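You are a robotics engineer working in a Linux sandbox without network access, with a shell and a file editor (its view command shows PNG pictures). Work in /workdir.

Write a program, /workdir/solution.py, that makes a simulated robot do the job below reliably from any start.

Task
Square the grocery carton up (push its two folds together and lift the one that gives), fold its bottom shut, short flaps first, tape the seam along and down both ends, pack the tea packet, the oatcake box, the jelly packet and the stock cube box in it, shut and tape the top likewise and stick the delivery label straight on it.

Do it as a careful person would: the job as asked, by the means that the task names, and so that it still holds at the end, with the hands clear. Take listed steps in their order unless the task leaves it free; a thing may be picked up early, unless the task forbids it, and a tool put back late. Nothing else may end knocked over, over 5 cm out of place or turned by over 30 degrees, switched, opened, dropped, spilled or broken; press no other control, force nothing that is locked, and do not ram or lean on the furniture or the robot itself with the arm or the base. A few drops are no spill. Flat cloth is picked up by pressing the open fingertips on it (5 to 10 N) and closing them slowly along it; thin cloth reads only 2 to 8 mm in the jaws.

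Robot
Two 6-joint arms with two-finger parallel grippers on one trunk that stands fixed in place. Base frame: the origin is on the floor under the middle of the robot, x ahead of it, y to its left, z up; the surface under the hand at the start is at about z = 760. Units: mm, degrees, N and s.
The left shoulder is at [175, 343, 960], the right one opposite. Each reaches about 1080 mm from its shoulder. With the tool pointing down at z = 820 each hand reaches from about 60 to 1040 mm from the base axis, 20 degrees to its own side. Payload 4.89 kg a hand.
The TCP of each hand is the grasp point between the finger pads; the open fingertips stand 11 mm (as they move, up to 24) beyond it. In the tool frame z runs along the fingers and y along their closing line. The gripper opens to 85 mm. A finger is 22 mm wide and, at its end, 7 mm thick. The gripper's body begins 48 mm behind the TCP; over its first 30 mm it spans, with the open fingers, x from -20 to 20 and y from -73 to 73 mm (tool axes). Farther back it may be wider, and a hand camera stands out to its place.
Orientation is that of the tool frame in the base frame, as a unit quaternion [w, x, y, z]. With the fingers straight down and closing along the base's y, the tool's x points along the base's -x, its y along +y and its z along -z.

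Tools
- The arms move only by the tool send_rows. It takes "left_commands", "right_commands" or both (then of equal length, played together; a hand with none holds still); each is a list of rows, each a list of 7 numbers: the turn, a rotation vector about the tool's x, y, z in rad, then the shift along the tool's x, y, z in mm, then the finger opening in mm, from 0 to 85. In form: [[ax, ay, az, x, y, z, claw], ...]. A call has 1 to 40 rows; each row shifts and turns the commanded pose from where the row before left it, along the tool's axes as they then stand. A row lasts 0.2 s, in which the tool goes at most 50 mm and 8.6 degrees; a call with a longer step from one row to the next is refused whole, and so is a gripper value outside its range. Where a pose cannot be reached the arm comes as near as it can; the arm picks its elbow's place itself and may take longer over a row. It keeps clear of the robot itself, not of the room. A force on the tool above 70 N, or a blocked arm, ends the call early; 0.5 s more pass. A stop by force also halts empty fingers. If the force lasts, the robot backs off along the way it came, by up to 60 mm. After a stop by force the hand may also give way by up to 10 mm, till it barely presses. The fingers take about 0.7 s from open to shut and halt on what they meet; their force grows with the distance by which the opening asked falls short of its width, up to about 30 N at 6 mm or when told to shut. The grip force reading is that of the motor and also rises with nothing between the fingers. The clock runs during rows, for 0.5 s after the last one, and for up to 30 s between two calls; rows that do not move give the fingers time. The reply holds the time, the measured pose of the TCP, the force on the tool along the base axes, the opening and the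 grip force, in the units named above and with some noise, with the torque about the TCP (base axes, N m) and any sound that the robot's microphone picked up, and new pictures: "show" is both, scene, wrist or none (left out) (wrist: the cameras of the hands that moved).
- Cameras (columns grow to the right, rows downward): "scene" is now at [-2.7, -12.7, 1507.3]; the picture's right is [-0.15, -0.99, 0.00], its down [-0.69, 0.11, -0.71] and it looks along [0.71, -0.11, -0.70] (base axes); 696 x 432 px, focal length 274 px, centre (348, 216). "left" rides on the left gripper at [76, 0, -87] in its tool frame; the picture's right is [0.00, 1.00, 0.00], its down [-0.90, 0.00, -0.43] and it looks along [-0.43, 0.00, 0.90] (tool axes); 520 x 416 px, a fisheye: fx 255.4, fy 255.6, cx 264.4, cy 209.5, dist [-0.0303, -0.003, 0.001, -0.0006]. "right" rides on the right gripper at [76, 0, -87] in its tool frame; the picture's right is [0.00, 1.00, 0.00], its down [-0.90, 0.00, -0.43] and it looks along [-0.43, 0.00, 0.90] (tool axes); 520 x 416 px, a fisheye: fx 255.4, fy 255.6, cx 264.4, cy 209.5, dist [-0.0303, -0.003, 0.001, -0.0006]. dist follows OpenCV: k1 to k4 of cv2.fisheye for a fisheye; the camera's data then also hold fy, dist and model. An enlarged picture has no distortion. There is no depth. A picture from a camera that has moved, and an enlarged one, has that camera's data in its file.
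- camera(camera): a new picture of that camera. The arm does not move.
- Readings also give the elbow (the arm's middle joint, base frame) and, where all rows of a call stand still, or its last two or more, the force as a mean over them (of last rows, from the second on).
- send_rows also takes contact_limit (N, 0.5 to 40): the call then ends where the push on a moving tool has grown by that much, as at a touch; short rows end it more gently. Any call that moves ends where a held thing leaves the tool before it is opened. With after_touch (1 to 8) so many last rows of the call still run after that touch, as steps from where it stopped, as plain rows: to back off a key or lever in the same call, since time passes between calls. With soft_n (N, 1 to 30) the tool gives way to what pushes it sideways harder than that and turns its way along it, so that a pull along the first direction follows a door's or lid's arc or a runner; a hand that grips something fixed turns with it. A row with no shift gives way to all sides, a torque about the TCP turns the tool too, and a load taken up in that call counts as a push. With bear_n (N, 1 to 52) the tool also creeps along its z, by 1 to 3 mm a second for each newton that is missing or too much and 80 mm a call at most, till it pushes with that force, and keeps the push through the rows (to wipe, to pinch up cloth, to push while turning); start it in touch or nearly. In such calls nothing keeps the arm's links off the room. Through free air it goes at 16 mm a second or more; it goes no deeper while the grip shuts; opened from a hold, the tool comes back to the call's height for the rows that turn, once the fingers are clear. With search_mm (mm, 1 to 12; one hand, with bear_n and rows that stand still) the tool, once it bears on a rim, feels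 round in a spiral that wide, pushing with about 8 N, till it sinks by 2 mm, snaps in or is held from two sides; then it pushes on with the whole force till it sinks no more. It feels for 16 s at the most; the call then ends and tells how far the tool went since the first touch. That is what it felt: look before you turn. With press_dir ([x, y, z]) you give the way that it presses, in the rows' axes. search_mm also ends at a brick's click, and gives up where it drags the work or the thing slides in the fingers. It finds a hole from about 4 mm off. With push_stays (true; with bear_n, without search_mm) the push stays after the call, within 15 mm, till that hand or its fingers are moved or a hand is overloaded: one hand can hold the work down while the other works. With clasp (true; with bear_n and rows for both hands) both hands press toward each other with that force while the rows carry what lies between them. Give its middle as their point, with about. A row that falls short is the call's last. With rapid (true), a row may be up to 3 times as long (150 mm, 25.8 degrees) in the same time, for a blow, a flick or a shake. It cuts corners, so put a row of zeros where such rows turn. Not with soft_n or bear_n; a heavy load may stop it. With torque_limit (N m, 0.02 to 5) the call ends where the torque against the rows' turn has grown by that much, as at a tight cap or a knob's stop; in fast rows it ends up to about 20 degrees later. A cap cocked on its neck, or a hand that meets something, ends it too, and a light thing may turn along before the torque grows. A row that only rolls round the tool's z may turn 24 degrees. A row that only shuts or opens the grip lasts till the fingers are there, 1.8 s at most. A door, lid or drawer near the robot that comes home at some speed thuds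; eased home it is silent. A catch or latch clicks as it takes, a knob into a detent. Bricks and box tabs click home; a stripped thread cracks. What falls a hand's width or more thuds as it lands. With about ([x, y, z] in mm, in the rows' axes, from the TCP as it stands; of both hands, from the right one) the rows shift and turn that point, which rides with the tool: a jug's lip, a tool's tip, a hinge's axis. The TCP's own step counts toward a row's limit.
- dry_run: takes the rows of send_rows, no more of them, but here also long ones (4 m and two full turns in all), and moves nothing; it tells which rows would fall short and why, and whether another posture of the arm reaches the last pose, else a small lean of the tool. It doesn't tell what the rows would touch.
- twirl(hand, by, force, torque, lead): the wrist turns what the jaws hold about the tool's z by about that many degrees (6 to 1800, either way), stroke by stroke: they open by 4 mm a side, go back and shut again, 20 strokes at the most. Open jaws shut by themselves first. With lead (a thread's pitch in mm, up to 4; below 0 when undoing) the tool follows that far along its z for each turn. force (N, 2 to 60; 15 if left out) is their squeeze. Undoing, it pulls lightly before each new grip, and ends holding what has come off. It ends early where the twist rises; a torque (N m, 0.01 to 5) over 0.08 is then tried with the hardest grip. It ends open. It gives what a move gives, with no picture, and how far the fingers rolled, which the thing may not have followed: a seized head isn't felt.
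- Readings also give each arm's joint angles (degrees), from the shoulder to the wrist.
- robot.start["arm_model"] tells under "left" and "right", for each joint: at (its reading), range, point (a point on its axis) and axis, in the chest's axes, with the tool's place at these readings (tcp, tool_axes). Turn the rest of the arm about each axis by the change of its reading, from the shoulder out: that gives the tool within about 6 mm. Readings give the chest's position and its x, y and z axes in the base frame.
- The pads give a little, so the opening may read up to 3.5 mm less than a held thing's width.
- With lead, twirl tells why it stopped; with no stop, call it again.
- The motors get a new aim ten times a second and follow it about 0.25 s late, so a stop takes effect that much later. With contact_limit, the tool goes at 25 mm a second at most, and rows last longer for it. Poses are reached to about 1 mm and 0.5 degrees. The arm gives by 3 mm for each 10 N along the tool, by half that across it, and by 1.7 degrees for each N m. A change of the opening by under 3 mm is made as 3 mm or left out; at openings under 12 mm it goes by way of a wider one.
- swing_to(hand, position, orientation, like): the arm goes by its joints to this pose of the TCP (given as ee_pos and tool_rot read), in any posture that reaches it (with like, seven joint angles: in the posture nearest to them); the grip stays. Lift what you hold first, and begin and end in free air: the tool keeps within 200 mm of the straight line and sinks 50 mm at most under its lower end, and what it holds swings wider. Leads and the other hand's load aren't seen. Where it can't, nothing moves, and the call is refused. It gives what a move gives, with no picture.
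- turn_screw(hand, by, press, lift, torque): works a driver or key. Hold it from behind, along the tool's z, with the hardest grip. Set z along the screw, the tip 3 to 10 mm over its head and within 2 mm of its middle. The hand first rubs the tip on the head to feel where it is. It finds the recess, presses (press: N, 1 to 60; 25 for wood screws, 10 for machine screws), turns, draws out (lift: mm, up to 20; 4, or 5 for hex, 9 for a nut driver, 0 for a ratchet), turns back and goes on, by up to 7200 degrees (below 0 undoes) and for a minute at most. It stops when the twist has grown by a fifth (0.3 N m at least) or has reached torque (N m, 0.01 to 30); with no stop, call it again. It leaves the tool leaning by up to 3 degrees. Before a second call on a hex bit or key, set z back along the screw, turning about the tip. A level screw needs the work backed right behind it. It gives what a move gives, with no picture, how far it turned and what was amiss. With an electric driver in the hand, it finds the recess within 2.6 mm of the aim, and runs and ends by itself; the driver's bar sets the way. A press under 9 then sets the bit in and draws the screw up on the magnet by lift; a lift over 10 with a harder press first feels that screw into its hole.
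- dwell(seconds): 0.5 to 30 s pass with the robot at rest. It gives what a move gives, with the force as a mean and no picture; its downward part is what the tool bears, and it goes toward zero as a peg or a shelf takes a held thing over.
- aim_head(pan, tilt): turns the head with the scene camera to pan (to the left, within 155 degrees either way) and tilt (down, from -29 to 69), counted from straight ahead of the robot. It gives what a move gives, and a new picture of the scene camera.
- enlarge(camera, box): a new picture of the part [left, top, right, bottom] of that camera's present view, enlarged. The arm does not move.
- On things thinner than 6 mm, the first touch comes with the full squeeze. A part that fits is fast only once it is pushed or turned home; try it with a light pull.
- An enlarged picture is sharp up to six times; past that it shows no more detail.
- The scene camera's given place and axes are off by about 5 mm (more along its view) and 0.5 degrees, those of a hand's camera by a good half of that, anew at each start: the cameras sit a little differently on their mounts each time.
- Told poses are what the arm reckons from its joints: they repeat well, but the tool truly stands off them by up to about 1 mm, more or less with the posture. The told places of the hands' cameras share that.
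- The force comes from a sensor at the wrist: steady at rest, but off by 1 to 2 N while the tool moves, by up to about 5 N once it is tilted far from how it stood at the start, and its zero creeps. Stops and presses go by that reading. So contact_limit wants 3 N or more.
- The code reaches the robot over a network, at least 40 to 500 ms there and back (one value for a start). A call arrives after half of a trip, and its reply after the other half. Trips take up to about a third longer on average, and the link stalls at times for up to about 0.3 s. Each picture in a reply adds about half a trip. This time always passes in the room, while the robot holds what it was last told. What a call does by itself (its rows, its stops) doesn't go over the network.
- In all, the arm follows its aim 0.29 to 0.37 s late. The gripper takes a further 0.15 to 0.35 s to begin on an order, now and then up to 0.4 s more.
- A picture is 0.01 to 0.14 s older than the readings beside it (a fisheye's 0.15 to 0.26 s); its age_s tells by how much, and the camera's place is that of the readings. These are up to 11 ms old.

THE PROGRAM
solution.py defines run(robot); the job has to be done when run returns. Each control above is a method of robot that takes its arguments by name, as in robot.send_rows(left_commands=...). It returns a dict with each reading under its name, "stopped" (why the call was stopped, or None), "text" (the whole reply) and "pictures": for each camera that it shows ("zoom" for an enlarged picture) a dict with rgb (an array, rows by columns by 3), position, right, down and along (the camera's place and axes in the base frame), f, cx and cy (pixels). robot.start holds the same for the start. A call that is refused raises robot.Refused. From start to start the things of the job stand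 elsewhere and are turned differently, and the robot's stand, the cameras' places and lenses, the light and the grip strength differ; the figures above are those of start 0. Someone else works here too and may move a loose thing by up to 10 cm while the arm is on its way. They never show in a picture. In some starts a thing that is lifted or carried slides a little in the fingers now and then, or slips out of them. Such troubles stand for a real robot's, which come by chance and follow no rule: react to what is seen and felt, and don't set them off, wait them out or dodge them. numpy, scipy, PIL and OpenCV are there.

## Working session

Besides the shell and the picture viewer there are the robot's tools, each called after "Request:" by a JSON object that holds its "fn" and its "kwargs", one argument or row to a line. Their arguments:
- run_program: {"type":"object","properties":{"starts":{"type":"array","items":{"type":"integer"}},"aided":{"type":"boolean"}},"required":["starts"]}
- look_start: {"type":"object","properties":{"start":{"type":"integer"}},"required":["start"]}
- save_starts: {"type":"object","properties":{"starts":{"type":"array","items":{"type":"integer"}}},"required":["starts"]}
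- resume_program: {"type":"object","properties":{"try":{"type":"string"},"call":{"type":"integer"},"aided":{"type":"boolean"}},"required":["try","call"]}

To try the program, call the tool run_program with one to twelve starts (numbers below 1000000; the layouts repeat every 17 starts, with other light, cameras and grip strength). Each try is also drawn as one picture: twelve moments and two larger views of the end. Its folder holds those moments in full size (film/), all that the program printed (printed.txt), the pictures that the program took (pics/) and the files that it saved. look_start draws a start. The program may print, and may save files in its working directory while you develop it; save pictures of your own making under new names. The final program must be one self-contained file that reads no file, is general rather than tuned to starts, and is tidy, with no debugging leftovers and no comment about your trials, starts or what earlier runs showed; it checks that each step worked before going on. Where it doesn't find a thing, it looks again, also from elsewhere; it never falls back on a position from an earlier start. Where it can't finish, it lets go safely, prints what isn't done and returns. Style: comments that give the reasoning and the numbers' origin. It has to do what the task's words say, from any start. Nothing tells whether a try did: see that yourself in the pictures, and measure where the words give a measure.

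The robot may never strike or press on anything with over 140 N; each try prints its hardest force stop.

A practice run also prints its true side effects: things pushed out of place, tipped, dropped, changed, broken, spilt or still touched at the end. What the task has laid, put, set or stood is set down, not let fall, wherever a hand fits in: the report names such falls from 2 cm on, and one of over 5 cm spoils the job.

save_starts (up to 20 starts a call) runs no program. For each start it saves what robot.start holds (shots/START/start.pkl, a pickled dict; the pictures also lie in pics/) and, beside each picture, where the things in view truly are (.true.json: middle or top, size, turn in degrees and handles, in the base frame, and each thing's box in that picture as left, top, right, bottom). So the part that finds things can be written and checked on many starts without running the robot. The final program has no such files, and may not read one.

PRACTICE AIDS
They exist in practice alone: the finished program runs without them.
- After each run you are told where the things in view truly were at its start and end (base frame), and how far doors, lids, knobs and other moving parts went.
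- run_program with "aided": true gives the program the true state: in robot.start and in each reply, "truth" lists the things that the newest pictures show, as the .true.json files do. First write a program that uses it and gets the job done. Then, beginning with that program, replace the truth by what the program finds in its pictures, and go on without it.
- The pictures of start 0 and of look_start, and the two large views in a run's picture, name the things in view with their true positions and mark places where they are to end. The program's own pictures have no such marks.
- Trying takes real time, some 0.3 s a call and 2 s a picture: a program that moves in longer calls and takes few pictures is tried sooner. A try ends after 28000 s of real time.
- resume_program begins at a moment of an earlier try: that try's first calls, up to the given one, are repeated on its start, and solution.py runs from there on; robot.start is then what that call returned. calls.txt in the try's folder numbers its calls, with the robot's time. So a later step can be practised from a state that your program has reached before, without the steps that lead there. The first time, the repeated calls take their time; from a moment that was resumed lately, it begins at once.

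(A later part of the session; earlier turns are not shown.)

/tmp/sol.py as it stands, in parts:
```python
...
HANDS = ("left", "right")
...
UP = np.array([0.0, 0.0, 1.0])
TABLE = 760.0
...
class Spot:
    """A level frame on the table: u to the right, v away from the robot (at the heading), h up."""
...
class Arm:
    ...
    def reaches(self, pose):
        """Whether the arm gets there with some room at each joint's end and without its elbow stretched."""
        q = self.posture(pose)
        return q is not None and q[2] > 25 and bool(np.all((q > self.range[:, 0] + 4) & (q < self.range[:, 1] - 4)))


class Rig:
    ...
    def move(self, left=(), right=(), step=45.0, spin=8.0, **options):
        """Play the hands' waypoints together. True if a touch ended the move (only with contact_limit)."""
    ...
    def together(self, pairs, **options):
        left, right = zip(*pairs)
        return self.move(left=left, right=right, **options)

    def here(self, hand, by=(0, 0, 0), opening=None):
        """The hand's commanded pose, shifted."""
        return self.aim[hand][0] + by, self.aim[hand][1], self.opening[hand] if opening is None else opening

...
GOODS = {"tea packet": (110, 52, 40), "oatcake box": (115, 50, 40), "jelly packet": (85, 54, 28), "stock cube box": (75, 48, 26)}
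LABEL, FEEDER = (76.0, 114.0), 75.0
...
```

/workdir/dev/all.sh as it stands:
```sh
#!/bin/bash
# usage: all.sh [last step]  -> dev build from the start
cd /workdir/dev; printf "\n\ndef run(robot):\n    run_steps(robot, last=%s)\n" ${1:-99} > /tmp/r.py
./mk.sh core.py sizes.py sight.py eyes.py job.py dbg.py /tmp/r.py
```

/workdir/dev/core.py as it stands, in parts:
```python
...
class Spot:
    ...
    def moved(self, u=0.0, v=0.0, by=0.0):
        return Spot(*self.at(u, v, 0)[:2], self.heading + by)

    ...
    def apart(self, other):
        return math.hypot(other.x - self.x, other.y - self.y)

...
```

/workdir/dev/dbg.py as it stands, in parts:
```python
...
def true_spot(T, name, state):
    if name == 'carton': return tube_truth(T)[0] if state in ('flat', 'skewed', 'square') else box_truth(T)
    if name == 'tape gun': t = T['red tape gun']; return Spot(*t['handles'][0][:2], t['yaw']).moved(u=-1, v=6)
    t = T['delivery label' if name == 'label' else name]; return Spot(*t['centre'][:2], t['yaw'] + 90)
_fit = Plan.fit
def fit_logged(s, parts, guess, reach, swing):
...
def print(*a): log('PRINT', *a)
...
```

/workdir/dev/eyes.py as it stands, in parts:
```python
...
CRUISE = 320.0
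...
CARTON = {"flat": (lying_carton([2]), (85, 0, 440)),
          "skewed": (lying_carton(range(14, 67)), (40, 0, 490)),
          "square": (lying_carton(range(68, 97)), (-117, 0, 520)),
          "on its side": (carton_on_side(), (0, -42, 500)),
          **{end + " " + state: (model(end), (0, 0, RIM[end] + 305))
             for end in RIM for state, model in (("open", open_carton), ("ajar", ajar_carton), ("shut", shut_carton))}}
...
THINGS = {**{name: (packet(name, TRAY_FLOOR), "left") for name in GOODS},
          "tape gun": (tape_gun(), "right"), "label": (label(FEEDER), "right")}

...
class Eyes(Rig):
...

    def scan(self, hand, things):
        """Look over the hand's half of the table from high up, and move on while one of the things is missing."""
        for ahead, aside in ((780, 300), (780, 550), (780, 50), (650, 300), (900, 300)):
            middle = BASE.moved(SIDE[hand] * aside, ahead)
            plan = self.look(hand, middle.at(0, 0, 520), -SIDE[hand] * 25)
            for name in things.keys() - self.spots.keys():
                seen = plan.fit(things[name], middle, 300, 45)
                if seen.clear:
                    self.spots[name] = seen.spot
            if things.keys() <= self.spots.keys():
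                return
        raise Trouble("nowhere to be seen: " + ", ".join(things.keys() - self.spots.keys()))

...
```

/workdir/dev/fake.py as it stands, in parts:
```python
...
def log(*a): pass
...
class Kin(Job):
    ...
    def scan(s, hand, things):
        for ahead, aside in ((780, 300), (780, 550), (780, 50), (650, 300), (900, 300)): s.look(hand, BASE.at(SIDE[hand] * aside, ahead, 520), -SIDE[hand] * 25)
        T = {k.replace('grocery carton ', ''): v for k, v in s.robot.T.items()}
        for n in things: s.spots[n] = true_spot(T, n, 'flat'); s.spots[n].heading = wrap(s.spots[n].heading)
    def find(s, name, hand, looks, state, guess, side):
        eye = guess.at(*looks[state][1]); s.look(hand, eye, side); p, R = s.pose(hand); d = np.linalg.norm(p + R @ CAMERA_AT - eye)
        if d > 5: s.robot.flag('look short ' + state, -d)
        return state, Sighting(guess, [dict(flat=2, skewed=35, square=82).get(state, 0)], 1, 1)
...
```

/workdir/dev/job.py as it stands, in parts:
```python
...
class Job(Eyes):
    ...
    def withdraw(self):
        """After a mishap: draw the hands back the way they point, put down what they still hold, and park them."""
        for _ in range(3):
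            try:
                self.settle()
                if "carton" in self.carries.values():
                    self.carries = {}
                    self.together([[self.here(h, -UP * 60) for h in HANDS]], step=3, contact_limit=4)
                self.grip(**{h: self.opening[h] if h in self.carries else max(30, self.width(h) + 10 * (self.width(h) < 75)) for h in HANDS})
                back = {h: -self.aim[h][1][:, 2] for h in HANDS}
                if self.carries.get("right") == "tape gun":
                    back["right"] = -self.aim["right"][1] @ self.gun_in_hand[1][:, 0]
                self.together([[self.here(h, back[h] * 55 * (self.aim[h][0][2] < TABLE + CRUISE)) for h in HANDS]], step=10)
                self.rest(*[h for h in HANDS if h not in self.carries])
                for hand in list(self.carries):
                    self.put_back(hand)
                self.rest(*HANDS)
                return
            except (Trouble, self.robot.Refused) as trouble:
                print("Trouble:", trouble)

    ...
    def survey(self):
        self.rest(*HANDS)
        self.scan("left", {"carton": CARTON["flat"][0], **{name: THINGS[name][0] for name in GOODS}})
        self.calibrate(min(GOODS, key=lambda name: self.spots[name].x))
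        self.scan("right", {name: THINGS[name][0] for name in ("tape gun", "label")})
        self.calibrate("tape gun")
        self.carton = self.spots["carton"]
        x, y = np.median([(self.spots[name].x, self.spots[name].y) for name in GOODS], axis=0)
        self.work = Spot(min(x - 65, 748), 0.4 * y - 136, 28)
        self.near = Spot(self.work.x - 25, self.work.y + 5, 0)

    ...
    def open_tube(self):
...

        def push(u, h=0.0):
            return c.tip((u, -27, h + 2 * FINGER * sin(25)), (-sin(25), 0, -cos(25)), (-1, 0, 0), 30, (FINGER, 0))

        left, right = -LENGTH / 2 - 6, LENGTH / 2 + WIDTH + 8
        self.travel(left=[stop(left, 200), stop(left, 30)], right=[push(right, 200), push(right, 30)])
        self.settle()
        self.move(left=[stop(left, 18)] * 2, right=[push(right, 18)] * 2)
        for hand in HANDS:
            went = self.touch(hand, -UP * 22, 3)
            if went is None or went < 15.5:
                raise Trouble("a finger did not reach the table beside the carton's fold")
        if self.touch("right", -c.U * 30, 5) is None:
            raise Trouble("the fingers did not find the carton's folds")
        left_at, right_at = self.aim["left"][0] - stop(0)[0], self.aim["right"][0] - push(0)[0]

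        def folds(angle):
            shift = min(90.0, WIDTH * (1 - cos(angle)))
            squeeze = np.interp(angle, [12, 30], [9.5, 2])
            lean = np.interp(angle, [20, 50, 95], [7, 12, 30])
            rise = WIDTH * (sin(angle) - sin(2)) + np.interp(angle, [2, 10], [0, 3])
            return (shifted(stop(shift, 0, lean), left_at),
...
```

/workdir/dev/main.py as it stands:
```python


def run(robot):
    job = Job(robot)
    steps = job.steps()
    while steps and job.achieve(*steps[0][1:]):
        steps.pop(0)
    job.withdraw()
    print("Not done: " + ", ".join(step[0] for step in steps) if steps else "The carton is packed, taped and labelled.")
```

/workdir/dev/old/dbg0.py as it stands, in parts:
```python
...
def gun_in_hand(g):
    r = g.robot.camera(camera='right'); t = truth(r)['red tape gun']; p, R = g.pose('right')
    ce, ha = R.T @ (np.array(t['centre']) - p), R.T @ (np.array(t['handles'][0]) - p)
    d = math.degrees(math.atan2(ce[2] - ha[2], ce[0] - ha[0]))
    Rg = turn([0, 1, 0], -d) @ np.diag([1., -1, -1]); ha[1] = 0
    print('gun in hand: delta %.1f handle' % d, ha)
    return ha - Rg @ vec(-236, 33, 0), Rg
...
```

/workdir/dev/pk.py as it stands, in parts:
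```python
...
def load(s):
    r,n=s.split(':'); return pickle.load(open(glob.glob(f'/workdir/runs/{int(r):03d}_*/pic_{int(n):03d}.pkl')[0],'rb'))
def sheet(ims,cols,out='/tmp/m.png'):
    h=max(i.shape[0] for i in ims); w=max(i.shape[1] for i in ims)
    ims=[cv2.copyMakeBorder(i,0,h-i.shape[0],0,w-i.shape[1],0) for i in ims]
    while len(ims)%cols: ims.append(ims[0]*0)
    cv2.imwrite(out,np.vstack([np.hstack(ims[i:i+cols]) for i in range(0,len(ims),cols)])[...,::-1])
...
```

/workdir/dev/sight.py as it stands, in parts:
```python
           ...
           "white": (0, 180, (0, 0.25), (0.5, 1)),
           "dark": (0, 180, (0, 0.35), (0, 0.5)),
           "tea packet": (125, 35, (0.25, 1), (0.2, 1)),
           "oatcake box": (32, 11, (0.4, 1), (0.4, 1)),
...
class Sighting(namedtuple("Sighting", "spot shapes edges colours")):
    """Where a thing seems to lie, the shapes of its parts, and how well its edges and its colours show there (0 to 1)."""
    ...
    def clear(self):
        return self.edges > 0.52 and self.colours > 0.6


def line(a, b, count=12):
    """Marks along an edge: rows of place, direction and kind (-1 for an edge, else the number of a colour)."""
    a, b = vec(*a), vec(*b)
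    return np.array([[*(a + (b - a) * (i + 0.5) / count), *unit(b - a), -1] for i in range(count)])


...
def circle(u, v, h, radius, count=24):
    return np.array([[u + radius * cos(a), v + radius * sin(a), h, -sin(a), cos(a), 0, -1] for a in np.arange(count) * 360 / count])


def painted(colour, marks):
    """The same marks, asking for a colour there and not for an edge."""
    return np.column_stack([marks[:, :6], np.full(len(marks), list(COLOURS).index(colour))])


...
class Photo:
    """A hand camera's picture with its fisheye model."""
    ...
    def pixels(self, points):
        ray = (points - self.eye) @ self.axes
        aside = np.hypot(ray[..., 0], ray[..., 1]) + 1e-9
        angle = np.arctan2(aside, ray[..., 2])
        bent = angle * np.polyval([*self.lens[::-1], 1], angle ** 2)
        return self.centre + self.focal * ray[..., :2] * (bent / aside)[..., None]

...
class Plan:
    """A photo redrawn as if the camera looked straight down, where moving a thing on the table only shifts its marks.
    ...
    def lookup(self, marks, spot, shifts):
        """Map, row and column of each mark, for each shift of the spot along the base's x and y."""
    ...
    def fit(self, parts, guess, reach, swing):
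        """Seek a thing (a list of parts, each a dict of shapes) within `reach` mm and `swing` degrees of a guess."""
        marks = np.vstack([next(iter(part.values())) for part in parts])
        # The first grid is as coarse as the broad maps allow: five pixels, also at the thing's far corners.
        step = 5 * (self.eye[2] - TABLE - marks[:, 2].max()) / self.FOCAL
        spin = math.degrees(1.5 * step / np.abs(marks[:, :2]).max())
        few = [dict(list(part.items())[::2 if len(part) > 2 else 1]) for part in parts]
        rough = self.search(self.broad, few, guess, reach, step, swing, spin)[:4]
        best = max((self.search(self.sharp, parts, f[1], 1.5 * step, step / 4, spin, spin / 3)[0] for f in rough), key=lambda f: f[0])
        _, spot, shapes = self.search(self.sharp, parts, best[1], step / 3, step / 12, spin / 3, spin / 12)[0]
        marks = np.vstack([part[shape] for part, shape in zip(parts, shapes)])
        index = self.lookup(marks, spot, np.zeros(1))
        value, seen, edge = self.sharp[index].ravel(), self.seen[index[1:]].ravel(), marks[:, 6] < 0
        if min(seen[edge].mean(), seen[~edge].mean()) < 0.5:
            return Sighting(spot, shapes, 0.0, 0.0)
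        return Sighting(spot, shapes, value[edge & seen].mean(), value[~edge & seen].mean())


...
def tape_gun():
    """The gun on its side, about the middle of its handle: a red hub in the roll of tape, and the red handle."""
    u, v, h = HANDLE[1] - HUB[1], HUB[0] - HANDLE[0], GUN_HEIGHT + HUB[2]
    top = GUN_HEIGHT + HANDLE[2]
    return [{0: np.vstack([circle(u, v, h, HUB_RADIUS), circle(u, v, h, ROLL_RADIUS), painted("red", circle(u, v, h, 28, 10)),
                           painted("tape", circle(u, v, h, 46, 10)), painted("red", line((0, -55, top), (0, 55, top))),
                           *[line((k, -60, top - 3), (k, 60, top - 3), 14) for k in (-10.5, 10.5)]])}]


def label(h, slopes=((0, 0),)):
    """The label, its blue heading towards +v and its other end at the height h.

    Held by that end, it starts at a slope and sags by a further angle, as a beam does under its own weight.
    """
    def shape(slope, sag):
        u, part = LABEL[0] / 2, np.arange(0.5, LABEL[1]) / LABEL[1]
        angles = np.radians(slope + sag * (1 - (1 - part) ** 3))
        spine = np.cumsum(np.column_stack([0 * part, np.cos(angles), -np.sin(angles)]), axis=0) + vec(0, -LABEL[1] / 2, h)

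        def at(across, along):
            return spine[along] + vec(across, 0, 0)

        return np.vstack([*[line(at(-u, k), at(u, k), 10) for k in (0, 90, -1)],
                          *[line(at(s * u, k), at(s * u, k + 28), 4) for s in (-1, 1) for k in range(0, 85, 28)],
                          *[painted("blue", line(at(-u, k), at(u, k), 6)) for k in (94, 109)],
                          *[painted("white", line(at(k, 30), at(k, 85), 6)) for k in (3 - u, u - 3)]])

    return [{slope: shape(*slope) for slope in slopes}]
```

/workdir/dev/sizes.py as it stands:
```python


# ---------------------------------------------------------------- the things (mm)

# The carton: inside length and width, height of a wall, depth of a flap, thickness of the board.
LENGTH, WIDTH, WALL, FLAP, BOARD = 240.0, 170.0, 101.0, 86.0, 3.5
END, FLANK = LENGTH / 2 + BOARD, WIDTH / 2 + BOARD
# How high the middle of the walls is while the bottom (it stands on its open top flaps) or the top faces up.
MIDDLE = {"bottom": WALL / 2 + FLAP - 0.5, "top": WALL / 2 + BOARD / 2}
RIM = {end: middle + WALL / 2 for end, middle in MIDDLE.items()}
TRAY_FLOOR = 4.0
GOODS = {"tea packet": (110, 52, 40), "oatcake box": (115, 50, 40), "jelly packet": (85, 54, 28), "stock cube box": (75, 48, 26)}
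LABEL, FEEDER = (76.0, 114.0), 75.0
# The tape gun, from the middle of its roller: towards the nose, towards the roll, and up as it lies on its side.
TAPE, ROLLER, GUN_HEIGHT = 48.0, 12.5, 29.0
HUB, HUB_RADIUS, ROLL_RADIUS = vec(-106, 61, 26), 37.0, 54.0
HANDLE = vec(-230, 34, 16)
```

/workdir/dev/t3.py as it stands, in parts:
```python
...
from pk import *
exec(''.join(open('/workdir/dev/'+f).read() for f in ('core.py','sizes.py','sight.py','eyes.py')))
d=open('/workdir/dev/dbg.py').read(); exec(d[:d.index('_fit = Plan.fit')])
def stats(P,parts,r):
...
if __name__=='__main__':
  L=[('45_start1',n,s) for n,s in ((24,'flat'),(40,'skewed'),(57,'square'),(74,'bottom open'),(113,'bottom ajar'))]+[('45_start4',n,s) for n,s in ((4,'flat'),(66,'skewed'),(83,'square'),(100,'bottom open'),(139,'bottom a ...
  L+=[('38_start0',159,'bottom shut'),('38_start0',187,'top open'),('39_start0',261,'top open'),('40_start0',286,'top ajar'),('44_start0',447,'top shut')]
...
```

```bash
cd /workdir/dev; mkdir -p old/v3; cp core.py sizes.py sight.py eyes.py job.py main.py dbg.py old/v3/; cat pk.py; for s in 1 4 7; do echo == $s; grep -v "^[0-9]* t[0-9]* " ../runs/045_start$s/log.txt | head -42; done
```

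```text
import pickle,glob,cv2,numpy as np,sys
def load(s):
    r,n=s.split(':'); return pickle.load(open(glob.glob(f'/workdir/runs/{int(r):03d}_*/pic_{int(n):03d}.pkl')[0],'rb'))
def sheet(ims,cols,out='/tmp/m.png'):
    h=max(i.shape[0] for i in ims); w=max(i.shape[1] for i in ims)
    ims=[cv2.copyMakeBorder(i,0,h-i.shape[0],0,w-i.shape[1],0) for i in ims]
    while len(ims)%cols: ims.append(ims[0]*0)
    cv2.imwrite(out,np.vstack([np.hstack(ims[i:i+cols]) for i in range(0,len(ims),cols)])[...,::-1])
if __name__=='__main__':
    ims=[]
    for s in sys.argv[2:]:
        im=load(s)['pic']['rgb'].copy(); cv2.putText(im,s,(2,14),0,0.5,(255,255,0)); ims.append(im)
    sheet(ims,int(sys.argv[1]))
== 1
==== STEP 0 find the things from call 0 real 44474
    fit tea packet (644.2, 319.8, 0.0 deg) [0.0] q 0.87 1.00 0.1s
    fit jelly packet (800.9, 316.6, -1.2 deg) [0.0] q 0.88 1.00 0.1s
    fit stock cube box (878.9, 313.6, -4.3 deg) [0.0] q 0.86 1.00 0.0s
    fit flat (741.0, 72.2, -0.6 deg) [2.0] q 0.74 1.00 0.1s
    fit oatcake box (722.3, 320.4, -3.6 deg) [0.0] q 0.88 1.00 0.0s
    fit tea packet (643.5, 319.5, 0.6 deg) [0.0] q 0.89 1.00 0.0s
   SEEN tea packet tea packet err 1.5,-0.5 -0.4
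    fit tea packet (645.7, 322.0, 0.0 deg) [0.0] q 0.89 1.00 0.0s
   SEEN tea packet tea packet err -1.0,1.7 -1.0
   OFFSET {'left': array([1.3, 1.1, 0. ]), 'right': array([0., 0., 0.])}
    fit tape gun (673.3, -342.8, -0.8 deg) [0.0] q 0.84 0.67 0.1s
    fit label (799.1, -515.4, 3.4 deg) [(0, 0)] q 0.66 1.00 0.0s
    fit tape gun (668.1, -342.1, -1.0 deg) [0.0] q 0.84 0.89 0.1s
   SEEN tape gun tape gun err 0.0,-1.9 -0.0
    fit tape gun (668.8, -344.9, -1.2 deg) [0.0] q 0.85 0.88 0.1s
   SEEN tape gun tape gun err 2.8,-1.1 -0.2
   OFFSET {'left': array([1.3, 1.1, 0. ]), 'right': array([-1.4,  0.3,  0. ])}
==== STEP 1 open the carton from call 20 real 44534
    fit flat (743.1, 73.2, -0.7 deg) [2.0] q 0.72 0.97 0.0s
    fit skewed (758.3, 111.2, -0.6 deg) [17.0] q 0.53 1.00 0.8s
   SEEN carton flat err -2.0,0.8 0.3
    fit flat (773.4, -28.2, -1.3 deg) [2.0] q 0.42 1.00 0.0s
    fit skewed (742.0, -9.6, -1.2 deg) [34.0] q 0.76 0.98 0.6s
   SEEN carton skewed err -1.2,1.7 -0.2
==== STEP 2 square the carton from call 40 real 44626
    fit skewed (742.0, -10.2, -1.1 deg) [34.0] q 0.75 0.97 0.6s
    fit square (767.1, -14.1, -0.9 deg) [72.0] q 0.45 0.83 0.4s
   SEEN carton skewed err -0.6,1.7 -0.1
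    fit skewed (744.4, 36.9, 0.0 deg) [66.0] q 0.44 0.98 0.6s
    fit square (742.5, -6.6, -0.2 deg) [84.0] q 0.72 0.98 0.4s
   SEEN carton square err 0.6,1.2 -0.2
==== STEP 3 stand the carton bottom up from call 57 real 44695
    fit square (741.6, -6.1, -0.0 deg) [84.0] q 0.71 0.98 0.4s
    fit bottom open (754.4, -8.8, -0.0 deg) [0.0] q 0.45 0.84 0.0s
   SEEN carton square err 0.1,0.3 -0.0
    MOVED grocery carton 742.0,72.0,762.0,-91.0,0.0 -> 585.0,-4.0,896.0,-90.0,90.0
    fit square (690.6, 65.8, -0.8 deg) [84.0] q 0.50 0.92 0.5s
    fit bottom open (672.5, -3.3, -0.4 deg) [0.0] q 0.69 1.00 0.1s
   SEEN carton bottom open err -0.7,1.0 0.3
==== STEP 4 fold the bottom flaps from call 74 real 44757
    fit bottom open (672.5, -3.0, -0.6 deg) [0.0] q 0.70 1.00 0.1s
== 4
==== STEP 0 find the things from call 0 real 44474
    fit flat (789.6, 160.0, -3.4 deg) [2.0] q 0.52 1.00 0.1s
    fit jelly packet (808.3, 239.1, 0.0 deg) [0.0] q 0.88 1.00 0.0s
    fit stock cube box (887.5, 234.5, -5.7 deg) [0.0] q 0.84 1.00 0.0s
    fit oatcake box (729.0, 240.6, -3.6 deg) [0.0] q 0.87 1.00 0.0s
    fit tea packet (649.8, 242.4, 0.0 deg) [0.0] q 0.85 1.00 0.0s
    fit tea packet (650.5, 244.9, 0.0 deg) [0.0] q 0.91 1.00 0.0s
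   SEEN tea packet tea packet err -0.9,2.5 -1.0
    fit tea packet (646.6, 242.8, 0.0 deg) [0.0] q 0.90 1.00 0.0s
   SEEN tea packet tea packet err 1.2,-1.5 -1.0
   OFFSET {'left': array([-1.1, -2. ,  0. ]), 'right': array([0., 0., 0.])}
    fit label (713.8, -595.1, -1.7 deg) [(0, 0)] q 0.69 1.00 0.1s
    fit tape gun (678.0, -451.2, -6.8 deg) [0.0] q 0.81 0.51 0.3s
    fit tape gun (676.3, -454.5, -6.5 deg) [0.0] q 0.87 1.00 0.1s
    fit tape gun (678.7, -450.3, -6.8 deg) [0.0] q 0.84 0.86 0.1s
   SEEN tape gun tape gun err 1.4,1.8 0.2
    fit tape gun (674.6, -451.0, -6.8 deg) [0.0] q 0.85 0.86 0.1s
   SEEN tape gun tape gun err 2.6,-2.2 0.2
   OFFSET {'left': array([-1.1, -2. ,  0. ]), 'right': array([-0.4, -2.1,  0. ])}
==== STEP 1 open the carton from call 23 real 44537
    fit flat (754.2, 83.3, -2.6 deg) [2.0] q 0.50 1.00 0.0s
    fit skewed (769.4, 82.3, -2.2 deg) [17.0] q 0.51 1.00 0.8s
    fit flat (751.8, 80.9, -2.3 deg) [2.0] q 0.49 1.00 0.1s
    fit skewed (755.9, 80.0, -2.1 deg) [17.0] q 0.48 0.91 2.3s
    fit flat (861.9, 266.0, 87.4 deg) [2.0] q 0.43 0.61 0.1s
    fit skewed (959.3, 264.0, -91.3 deg) [49.0] q 0.50 0.72 2.1s
    fit flat (757.7, 207.7, -2.1 deg) [2.0] q 0.51 0.71 0.1s
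    fit skewed (772.5, 207.6, -1.6 deg) [14.0] q 0.59 0.75 2.6s
    fit flat (759.8, 159.4, -3.4 deg) [2.0] q 0.49 1.00 0.1s
    fit skewed (770.8, 159.6, -2.3 deg) [16.0] q 0.53 1.00 1.9s
    fit flat (759.3, 156.6, -3.4 deg) [2.0] q 0.49 1.00 0.1s
    fit skewed (770.8, 150.1, -2.6 deg) [17.0] q 0.52 1.00 1.7s
    fit flat (750.0, -11.1, -3.1 deg) [2.0] q 0.76 0.92 0.1s
    fit skewed (765.5, 35.4, -1.6 deg) [19.0] q 0.56 1.00 1.8s
    fit flat (750.5, -7.9, -3.1 deg) [2.0] q 0.76 0.95 0.1s
    fit skewed (763.3, 37.3, -1.9 deg) [17.0] q 0.54 1.00 2.2s
   SEEN carton flat err -0.5,2.2 -0.1
    fit flat (718.6, -90.0, -4.7 deg) [2.0] q 0.39 1.00 0.0s
    fit skewed (747.6, -94.0, -3.6 deg) [36.0] q 0.75 0.96 0.6s
   SEEN carton skewed err 2.6,1.5 -0.6
==== STEP 2 square the carton from call 66 real 44700
    fit skewed (747.6, -94.0, -3.6 deg) [36.0] q 0.75 0.96 0.6s
== 7
==== STEP 0 find the things from call 0 real 44475
    fit tea packet (708.6, 248.4, 0.9 deg) [0.0] q 0.88 1.00 0.0s
    fit stock cube box (945.0, 242.5, -2.8 deg) [0.0] q 0.86 1.00 0.0s
    fit jelly packet (866.2, 245.8, -1.2 deg) [0.0] q 0.91 1.00 0.0s
    fit flat (852.9, 211.1, -1.7 deg) [2.0] q 0.57 0.78 0.1s
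    fit oatcake box (787.2, 247.8, -3.6 deg) [0.0] q 0.90 1.00 0.0s
    fit tea packet (707.1, 248.0, 1.5 deg) [0.0] q 0.90 1.00 0.0s
   SEEN tea packet tea packet err 1.0,0.1 0.5
    fit tea packet (707.1, 248.7, 0.9 deg) [0.0] q 0.91 1.00 0.0s
   SEEN tea packet tea packet err 0.3,0.1 -0.1
   OFFSET {'left': array([ 0.4, -0. ,  0. ]), 'right': array([0., 0., 0.])}
    fit tape gun (742.5, -417.3, -0.8 deg) [0.0] q 0.86 0.84 0.1s
    fit label (848.5, -575.5, 0.0 deg) [(0, 0)] q 0.79 1.00 0.0s
    fit tape gun (744.9, -411.7, -0.2 deg) [0.0] q 0.85 0.90 0.1s
   SEEN tape gun tape gun err -1.5,3.9 0.8
    fit tape gun (738.3, -416.6, -0.3 deg) [0.0] q 0.87 0.91 0.0s
   SEEN tape gun tape gun err 3.5,-2.6 0.7
   OFFSET {'left': array([ 0.4, -0. ,  0. ]), 'right': array([-2.4, -3.3,  0. ])}
==== STEP 1 open the carton from call 20 real 44533
    fit flat (835.1, 137.3, -10.2 deg) [2.0] q 0.50 1.00 0.0s
    fit skewed (847.5, 133.5, -9.5 deg) [15.0] q 0.49 0.96 0.8s
    fit flat (829.5, 136.0, -8.9 deg) [2.0] q 0.49 0.95 0.1s
    fit skewed (810.1, 315.6, -89.6 deg) [50.0] q 0.50 0.84 2.3s
    fit flat (852.4, 213.8, -1.6 deg) [2.0] q 0.58 0.62 0.1s
    fit skewed (848.8, 212.8, -1.7 deg) [14.0] q 0.61 0.56 2.4s
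    fit flat (834.6, 136.6, -9.9 deg) [2.0] q 0.51 1.00 0.1s
    fit skewed (844.9, 212.3, -2.8 deg) [14.0] q 0.56 0.69 2.2s
    fit flat (834.7, 138.1, -10.3 deg) [2.0] q 0.51 1.00 0.1s
    fit skewed (838.8, 211.7, -1.1 deg) [15.0] q 0.58 0.72 1.8s
   SEEN carton skewed err -240.9,-6.8 8.9
==== STEP 2 square the carton from call 37 real 44585
    fit skewed (838.2, 212.3, -1.1 deg) [16.0] q 0.59 0.72 0.6s
    fit square (810.0, 178.8, -7.6 deg) [71.0] q 0.53 0.73 0.4s
   SEEN carton skewed err -241.4,-7.4 8.9
PRINT Trouble: an arm could not reach where it had to go
PRINT Trouble: an arm could not reach where it had to go
PRINT Trouble: an arm could not reach where it had to go
PRINT Trouble: an arm could not reach where it had to go
    MOVED tea packet 707.0,249.0,784.0,-89.0,0.0 -> 745.0,252.0,784.0,-77.0,0.0
    MOVED oatcake box 786.0,248.0,784.0,-93.0,0.0 -> 809.0,251.0,784.0,-91.0,0.0
    MOVED jelly packet 865.0,247.0,778.0,-90.0,0.0 -> 888.0,253.0,778.0,-88.0,0.0
    MOVED stock cube box 944.0,246.0,777.0,-94.0,0.0 -> 967.0,255.0,777.0,-91.0,0.0
```

```bash
cd /workdir/dev; ls ../runs/045_start1/*.pkl ../runs/045_start7/*.pkl | xargs -n1 basename | tr '\n' ' '; ls ../shots; df -h /workdir | tail -1; du -sh ../runs
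```

```text
ck_0.pkl ck_1.pkl ck_2.pkl ck_3.pkl ck_4.pkl ck_5.pkl pic_004.pkl pic_007.pkl pic_010.pkl pic_014.pkl pic_017.pkl pic_020.pkl pic_024.pkl pic_040.pkl pic_043.pkl pic_057.pkl pic_060.pkl pic_074.pkl pic_077.pkl pic_088.pkl pic_113.pkl ck_0.pkl ck_1.pkl ck_2.pkl ck_3.pkl pic_004.pkl pic_007.pkl pic_010.pkl pic_014.pkl pic_017.pkl pic_020.pkl pic_024.pkl pic_027.pkl pic_030.pkl pic_033.pkl pic_037.pkl pic_041.pkl pic_057.pkl pic_073.pkl pic_076.pkl pic_079.pkl pic_082.pkl pic_085.pkl pic_088.pkl pic_091.pkl pic_095.pkl pic_098.pkl pic_105.pkl pic_108.pkl pic_111.pkl pic_114.pkl pic_117.pkl pic_120.pkl pic_123.pkl pic_126.pkl pic_129.pkl pic_132.pkl pic_135.pkl pic_138.pkl pic_141.pkl pic_144.pkl pic_147.pkl pic_153.pkl pic_156.pkl pic_159.pkl pic_162.pkl pic_165.pkl pic_168.pkl pic_171.pkl pic_174.pkl pic_177.pkl pic_183.pkl pic_186.pkl pic_189.pkl pic_192.pkl pic_195.pkl pic_198.pkl pic_201.pkl pic_204.pkl pic_210.pkl pic_213.pkl pic_216.pkl pic_219.pkl pic_222.pkl pic_225.pkl pic_228.pkl pic_231.pkl pic_234.pkl pic_237.pkl pic_243.pkl pic_246.pkl pic_249.pkl pic_252.pkl pic_255.pkl pic_258.pkl pic_261.pkl pic_264.pkl pic_267.pkl 0
1
10
11
12
13
14
15
16
2
3
4
5
6
7
8
9
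/dev/vda        252G  2.1G   80G   3% /
599M	../runs
```

```bash
cd /workdir/dev; python3 - <<'E'
import re
s=open('sight.py').read()
s=s.replace('''        return self.edges > 0.52 and self.colours > 0.6''','''        return self.edges > 0.36 and self.colours > 0.75''')
s=s.replace('''        return Sighting(spot, shapes, value[edge & seen].mean(), value[~edge & seen].mean())''','''        # In a wrong place among straight-edged things many edges still match, so only the weakest third counts.
        edges = np.sort(value[edge & seen])
        return Sighting(spot, shapes, edges[:len(edges) // 3].mean(), value[~edge & seen].mean())''')
s=s.replace('''           "dark": (0, 180, (0, 0.35), (0, 0.5)),\n''','')
open('sight.py','w').write(s)
E
cat > t4.py <<'E'
import sys,time; sys.path.insert(0,'/workdir/dev')
from pk import *
exec(''.join(open('/workdir/dev/'+f).read() for f in ('core.py','sizes.py','sight.py','eyes.py')))
d=open('/workdir/dev/dbg.py').read(); exec(d[:d.index('_fit = Plan.fit')])
def ld(run,n): return pickle.load(open(glob.glob(f'/workdir/runs/0{run}*/pic_{n:03d}.pkl')[0],'rb'))
def marks_of(P,parts,r):
    m=np.vstack([p[s] for p,s in zip(parts,r.shapes)]); i=P.lookup(m,r.spot,np.zeros(1)); return m,P.sharp[i].ravel(),P.seen[i[1:]].ravel()
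def draw(P,parts,r,k=1.5):
    photo=P.photo; im=cv2.resize(photo.rgb[:270],None,fx=k,fy=k,interpolation=cv2.INTER_CUBIC); m,v,seen=marks_of(P,parts,r)
    uv=photo.pixels(r.spot.at(0,0,0)+m[:,:3]@r.spot.axes.T)
    for (x,y),c,val in zip(uv,m[:,6],v): cv2.circle(im,(int((x+.5)*k),int((y+.5)*k)),1,((0,0,255) if val>0.4 else (255,0,255)) if c<0 else ((0,255,0) if val>0.5 else (0,0,0)),-1)
    return im
if __name__=='__main__':
  ims=[]
  for run,ns in (('45_start1',(4,7,14,17)),('45_start4',(4,7,14,17,20)),('45_start7',(4,7,14,17))):
    for n in ns:
      d=ld(run,n); P=Plan(Photo(d['pic'],0)); line='%s %d'%(run,n)
      for name,(parts,hand) in THINGS.items():
        try: t=true_spot(d['truth'],name,name)
        except KeyError: continue
        r=P.fit(parts,t,30,10)
        if r.edges==0: continue
        w=[P.fit(parts,t.moved(u,v),100,45) for u,v in ((-140,0),(140,0),(0,140),(0,-140))]; w=max((x for x in w if x.spot.apart(t)>15),key=lambda x:x.edges*(x.colours>0.5))
        line+=' | %s %.2f %.2f w %.2f %.2f'%(name[:4],*r[2:],*w[2:])
        if name=='tape gun' and n==14: ims.append(draw(P,parts,r,3)[:,200:1300])
      print(line)
  sheet(ims[:2],1)
E
python3 t4.py
```

```text
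45_start1 4 | tea  0.81 1.00 w 0.31 0.81 | oatc 0.83 1.00 w 0.26 0.82 | jell 0.84 1.00 w 0.23 0.62 | stoc 0.77 1.00 w 0.28 0.54
45_start1 7 | tea  0.84 1.00 w 0.18 0.79 | oatc 0.87 1.00 w 0.22 0.80 | jell 0.80 0.75 w 0.17 0.56 | stoc 0.57 0.68 w 0.10 0.46
45_start1 14 | jell 0.69 0.78 w 0.65 0.76 | stoc 0.68 0.81 w 0.68 0.81 | tape 0.81 0.68 w 0.25 0.61 | labe 0.30 1.00 w 0.08 0.89
45_start1 17 | tape 0.79 0.89 w 0.23 0.51
45_start4 4 | tea  0.78 1.00 w 0.31 0.69 | oatc 0.83 1.00 w 0.26 0.81 | jell 0.82 1.00 w 0.17 0.62 | stoc 0.76 1.00 w 0.24 0.65
45_start4 7 | tea  0.89 1.00 w 0.20 0.81 | oatc 0.90 1.00 w 0.25 0.83 | jell 0.75 0.70 w 0.16 0.54 | stoc 0.58 0.49 w 0.18 0.25
45_start4 14 | oatc 0.38 0.49 w 0.38 0.34 | jell 0.54 0.90 w 0.29 0.91 | stoc 0.61 0.95 w 0.32 0.86 | tape 0.75 0.51 w 0.40 0.50 | labe 0.42 1.00 w 0.11 0.92
45_start4 17 | tape 0.86 1.00 w 0.50 0.77 | labe 0.40 1.00 w 0.21 0.70
45_start4 20 | tape 0.78 0.86 w 0.21 0.53
45_start7 4 | tea  0.82 1.00 w 0.44 0.80 | oatc 0.86 1.00 w 0.34 0.82 | jell 0.86 1.00 w 0.34 0.71 | stoc 0.80 1.00 w 0.24 0.62
45_start7 7 | tea  0.88 1.00 w 0.24 0.78 | oatc 0.90 1.00 w 0.29 0.79 | jell 0.83 0.75 w 0.24 0.54 | stoc 0.49 0.75 w 0.15 0.92
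45_start7 14 | oatc 0.34 0.81 w 0.38 0.64 | jell 0.67 0.91 w 0.45 0.84 | stoc 0.66 0.80 w 0.38 0.70 | tape 0.82 0.84 w 0.28 0.62 | labe 0.62 1.00 w 0.14 0.91
45_start7 17 | tape 0.80 0.90 w 0.23 0.53
```

View /tmp/m.png

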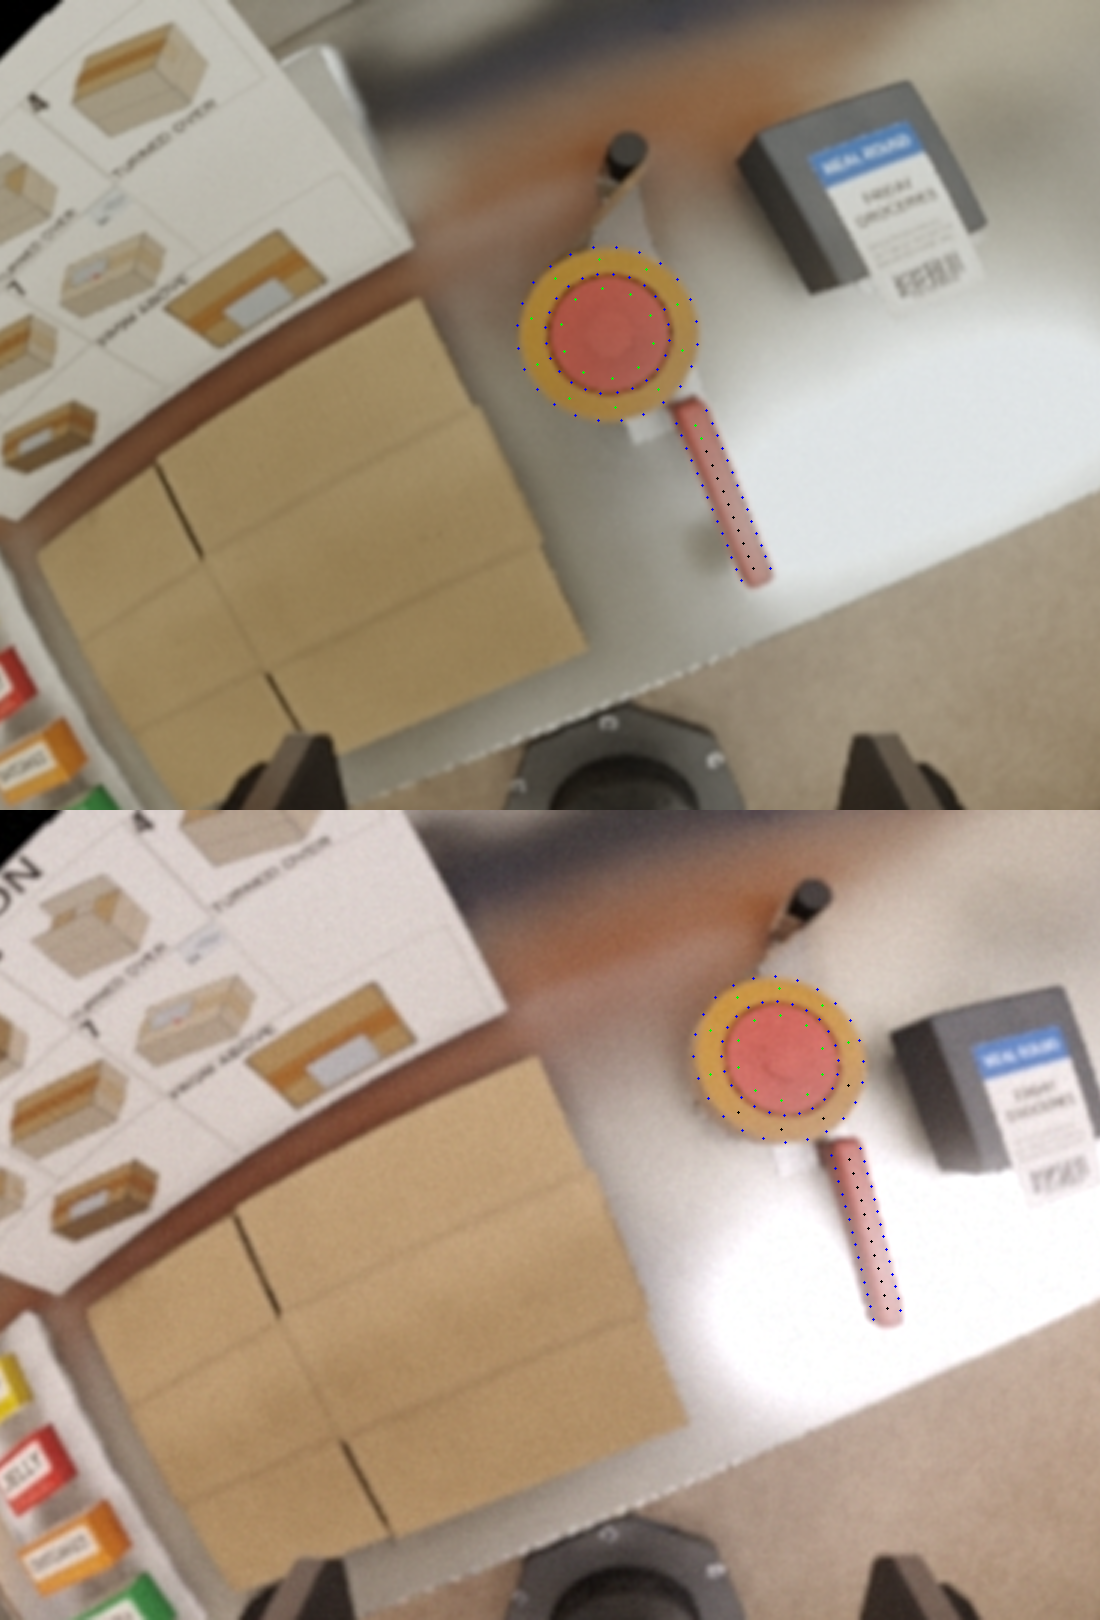

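```bash
cd /workdir/dev; python3 - <<'E'
s=open('sight.py').read()
s=s.replace('''                           painted("tape", circle(u, v, h, 46, 10)), painted("red", line((0, -55, top), (0, 55, top))),
''','''                           painted("tape", circle(u, v, h, 46, 10)),
''')
s=s.replace('''a red hub in the roll of tape, and the red handle."""''','''a red hub in the roll of tape, and the handle's two sides."""''')
s=s.replace('''def label(h, slopes=((0, 0),)):
    """The label, its blue heading towards +v and its other end at the height h.

    Held by that end, it starts at a slope and sags by a further angle, as a beam does under its own weight.
    """''','''def label(h, slopes=((0, 0),), overhang=0):
    """The label, its blue heading towards +v and its other end at the height h.

    Held by that end, it starts at a slope and sags by a further angle, as a beam does under its own weight.
    What overhangs the feeder is white on the white table, and has no edges to go by.
    """''')
s=s.replace('''for k in (0, 90, -1)],''','''for k in (0, 90, 113) if k >= overhang],''').replace('for k in range(0, 85, 28)]','for k in range(overhang, 85, 28)]')
open('sight.py','w').write(s)
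s=open('eyes.py').read()
s=s.replace('(label(FEEDER), "right")','(label(FEEDER, overhang=28), "right")')
s=s.replace('''    def scan(self, hand, things):
        """Look over the hand's half of the table from high up, and move on while one of the things is missing."""
''','''    def scan(self, hand):
        """Look over the hand's half of the table from high up, and move on while one of its things is missing."""
        things = {name: parts for name, (parts, user) in THINGS.items() if user == hand}
''')
open('eyes.py','w').write(s)
s=open('job.py').read()
s=s.replace('''        self.scan("left", {"carton": CARTON["flat"][0], **{name: THINGS[name][0] for name in GOODS}})
''','''        self.scan("left")
''').replace('''        self.scan("right", {name: THINGS[name][0] for name in ("tape gun", "label")})
''','''        self.scan("right")
''').replace('''        self.carton = self.spots["carton"]
''','').replace('''        self.work = Spot(min''','''        self.carton = Spot(x, y - 250, 0)
        self.work = Spot(min''')
s=s.replace('''                back = {h: -self.aim[h][1][:, 2] for h in HANDS}
                if self.carries.get("right") == "tape gun":
                    back["right"] = -self.aim["right"][1] @ self.gun_in_hand[1][:, 0]
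                self.together([[self.here(h, back[h] * 55 * (self.aim[h][0][2] < TABLE + CRUISE)) for h in HANDS]], step=10)
''','''                for hand in HANDS:
                    ahead = self.gun_in_hand[1][:, 0] if self.carries.get(hand) == "tape gun" else UP
                    back = self.here(hand, -self.aim[hand][1] @ ahead * 55)
                    if self.aim[hand][0][2] < TABLE + CRUISE and self.arm[hand].reaches(back):
                        self.move(**{hand: [back]}, step=10)
''')
open('job.py','w').write(s)
E
python3 t4.py | grep -o "^[^|]*\|tape[^|]*\|labe[^|]*" | tr '\n' ' '; echo; ./all.sh; grep -n "def \|import" fake.py | head -30; timeout 500 python3 fake.py 0 7
```

```text
45_start1 4  45_start1 7  45_start1 14  tape 0.82 0.97 w 0.25 0.97  labe 0.78 1.00 w 0.15 0.71 45_start1 17  tape 0.79 0.83 w 0.19 0.80 45_start4 4  45_start4 7  45_start4 14  tape 0.75 0.81 w 0.40 0.80  labe 0.75 1.00 w 0.18 0.92 45_start4 17  tape 0.86 1.00 w 0.48 1.00  labe 0.78 1.00 w 0.23 0.70 45_start4 20  tape 0.78 0.78 w 0.30 0.78 45_start7 4  45_start7 7  45_start7 14  tape 0.82 1.00 w 0.28 1.00  labe 0.84 1.00 w 0.19 0.91 45_start7 17  tape 0.80 0.84 w 0.23 0.85 
1:import sys, pickle, json, glob, collections
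4:def seg(a, b, r, name): return [(a + (b - a) * t, r, name) for t in np.linspace(0, 1, max(2, int(np.linalg.norm(b - a) / 20)))]
5:def body(A, q, op):
18:def arr(b): return np.array([x[0] for x in b]), np.array([x[1] for x in b], float)
19:def gap(a, b):
23:def boxgap(b, spot, size, h0=0):
26:def gunbody(o, RG):
31:    def __init__(s, n):
39:    def reply(s, stopped=None):
46:    def camera(s, camera): return s.reply()
47:    def flag(s, kind, val, what=''):
50:    def send_rows(s, left_commands=None, right_commands=None, contact_limit=None, **kw):
95:    def __init__(s, photo): s.photo = photo
96:    def fit(s, parts, guess, *a): return Sighting(guess, [0], 1, 1)
97:def bare_stretch(*a): return 0
98:def log(*a): pass
99:import builtins; print = builtins.print
101:    def photo(s, hand): pass
102:    def scan(s, hand, things):
106:    def find(s, name, hand, looks, state, guess, side):
110:    def bear(s, hand, d, n, most=0):
113:    def measure_gun(s): return vec(0, 0, TABLE + GUN_HEIGHT + HUB[2])
114:    def is_packed(s, name): s.see_carton('top open'); return name in s.packed
115:    def pack(s, name): super().pack(name); s.packed.append(name)
116:    def is_labelled(s): s.see_carton('top shut'); return hasattr(s, 'lab')
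117:    def stick_label(s): super().stick_label(); s.lab = 1Traceback (most recent call last):
  File "/workdir/dev/fake.py", line 124, in <module>
    if not g.achieve(done, work): print(n, 'GAVE UP', name, r.who); break
           ~~~~~~~~~^^^^^^^^^^^^
  File "sol", line 787, in achieve
  File "sol", line 833, in survey
TypeError: Kin.scan() missing 1 required positional argument: 'things'
```

```bash
cd /workdir/dev; sed -i 's/self.edges > 0.36 and self.colours > 0.75/self.edges > 0.36 and self.colours > 0.6/' sight.py; sed -n 100,109p fake.py; sed -i 's/    def scan(s, hand, things):/    def scan(s, hand):\n        things = [n for n in THINGS if THINGS[n][1] == hand]/' fake.py; ./all.sh; timeout 500 python3 fake.py 0 7 2>&1 | tail -20
```

```text
class Kin(Job):
    def photo(s, hand): pass
    def scan(s, hand, things):
        for ahead, aside in ((780, 300), (780, 550), (780, 50), (650, 300), (900, 300)): s.look(hand, BASE.at(SIDE[hand] * aside, ahead, 520), -SIDE[hand] * 25)
        T = {k.replace('grocery carton ', ''): v for k, v in s.robot.T.items()}
        for n in things: s.spots[n] = true_spot(T, n, 'flat'); s.spots[n].heading = wrap(s.spots[n].heading)
    def find(s, name, hand, looks, state, guess, side):
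        eye = guess.at(*looks[state][1]); s.look(hand, eye, side); p, R = s.pose(hand); d = np.linalg.norm(p + R @ CAMERA_AT - eye)
        if d > 5: s.robot.flag('look short ' + state, -d)
        return state, Sighting(guess, [dict(flat=2, skewed=35, square=82).get(state, 0)], 1, 1)
touch:274<open_tube:867                    right gun              -8 knuckle [0, 7]
touch:274<open_tube:867                    right gun2              4 knuckle [0, 7]
open_tube:887<<module>:125                 left goods             11 cam [0, 7]
see_carton:710<<module>:125                left elbow             26  [0, 7]
see_carton:710<<module>:125                look short skewed     -75  [0, 7]
rest:660<overbend:903                      left elbow             26  [0, 7]
grip:269<take_gun:1122                     right handle           12 knuckle [0, 7]
take_gun:1130<tape:1136                    right table             8 roll [0, 7]
touch:274<put_back:826                     right table            -2 roll [0, 7]
see_carton:710<<module>:125                look short flat       -30  [7]
rest:660<open_tube:851                     left elbow             26  [7]
open_tube:881<<module>:125                 left goods             12 cam [7]
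see_carton:710<<module>:125                look short square     -15  [7]
rest:660<stand_bottom_up:948               left elbow             27  [7]
fold_flaps:1059<<module>:125               right elbow            24  [7]
see_carton:710<is_packed:115               left elbow             18  [7]
pack:1212<pack:116                         left elbow             25  [7]
touch:274<pack:1213                        left elbow             25  [7]
grip:269<pack:1215                         left elbow             28  [7]
pack:1219<pack:116                         left elbow             27  [7]
```

```bash
cd /workdir/dev; python3 - <<'E'
s=open('fake.py').read()
s=s.replace("    def find(s, name, hand","    def survey(s):\n        super().survey(); s.carton = true_spot({k.replace('grocery carton ', ''): v for k, v in s.robot.T.items()}, 'carton', 'flat')\n    def find(s, name, hand")
open('fake.py','w').write(s)
E
cat > sum.sh <<'E'
#!/bin/bash
# usage: sum.sh RUN [from step] -> events of each start of a run, without fits
for d in /workdir/runs/$1*; do echo "#### $(basename $d)"; awk -v s="${2:-0}" '/==== STEP/{on=($3>=s)} on' $d/log.txt | grep -v "^[0-9]* t[0-9]* \|^    fit" | sed 's/==== STEP \([0-9]*\) .* from call \([0-9]*\).*/\n[\1 @\2]/; s/   SEEN \(carton \)\?//; s/tape gun tape gun/gun/; s/\([a-z]* \)\(packet\|box\) \1\2/\1/; s/ err//; s/  */ /g; s/array//g' | tr '\n' ';' | sed 's/;;\[/\n[/g'; echo; done
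E
chmod +x sum.sh; ./all.sh
```

```text
(no output)
```

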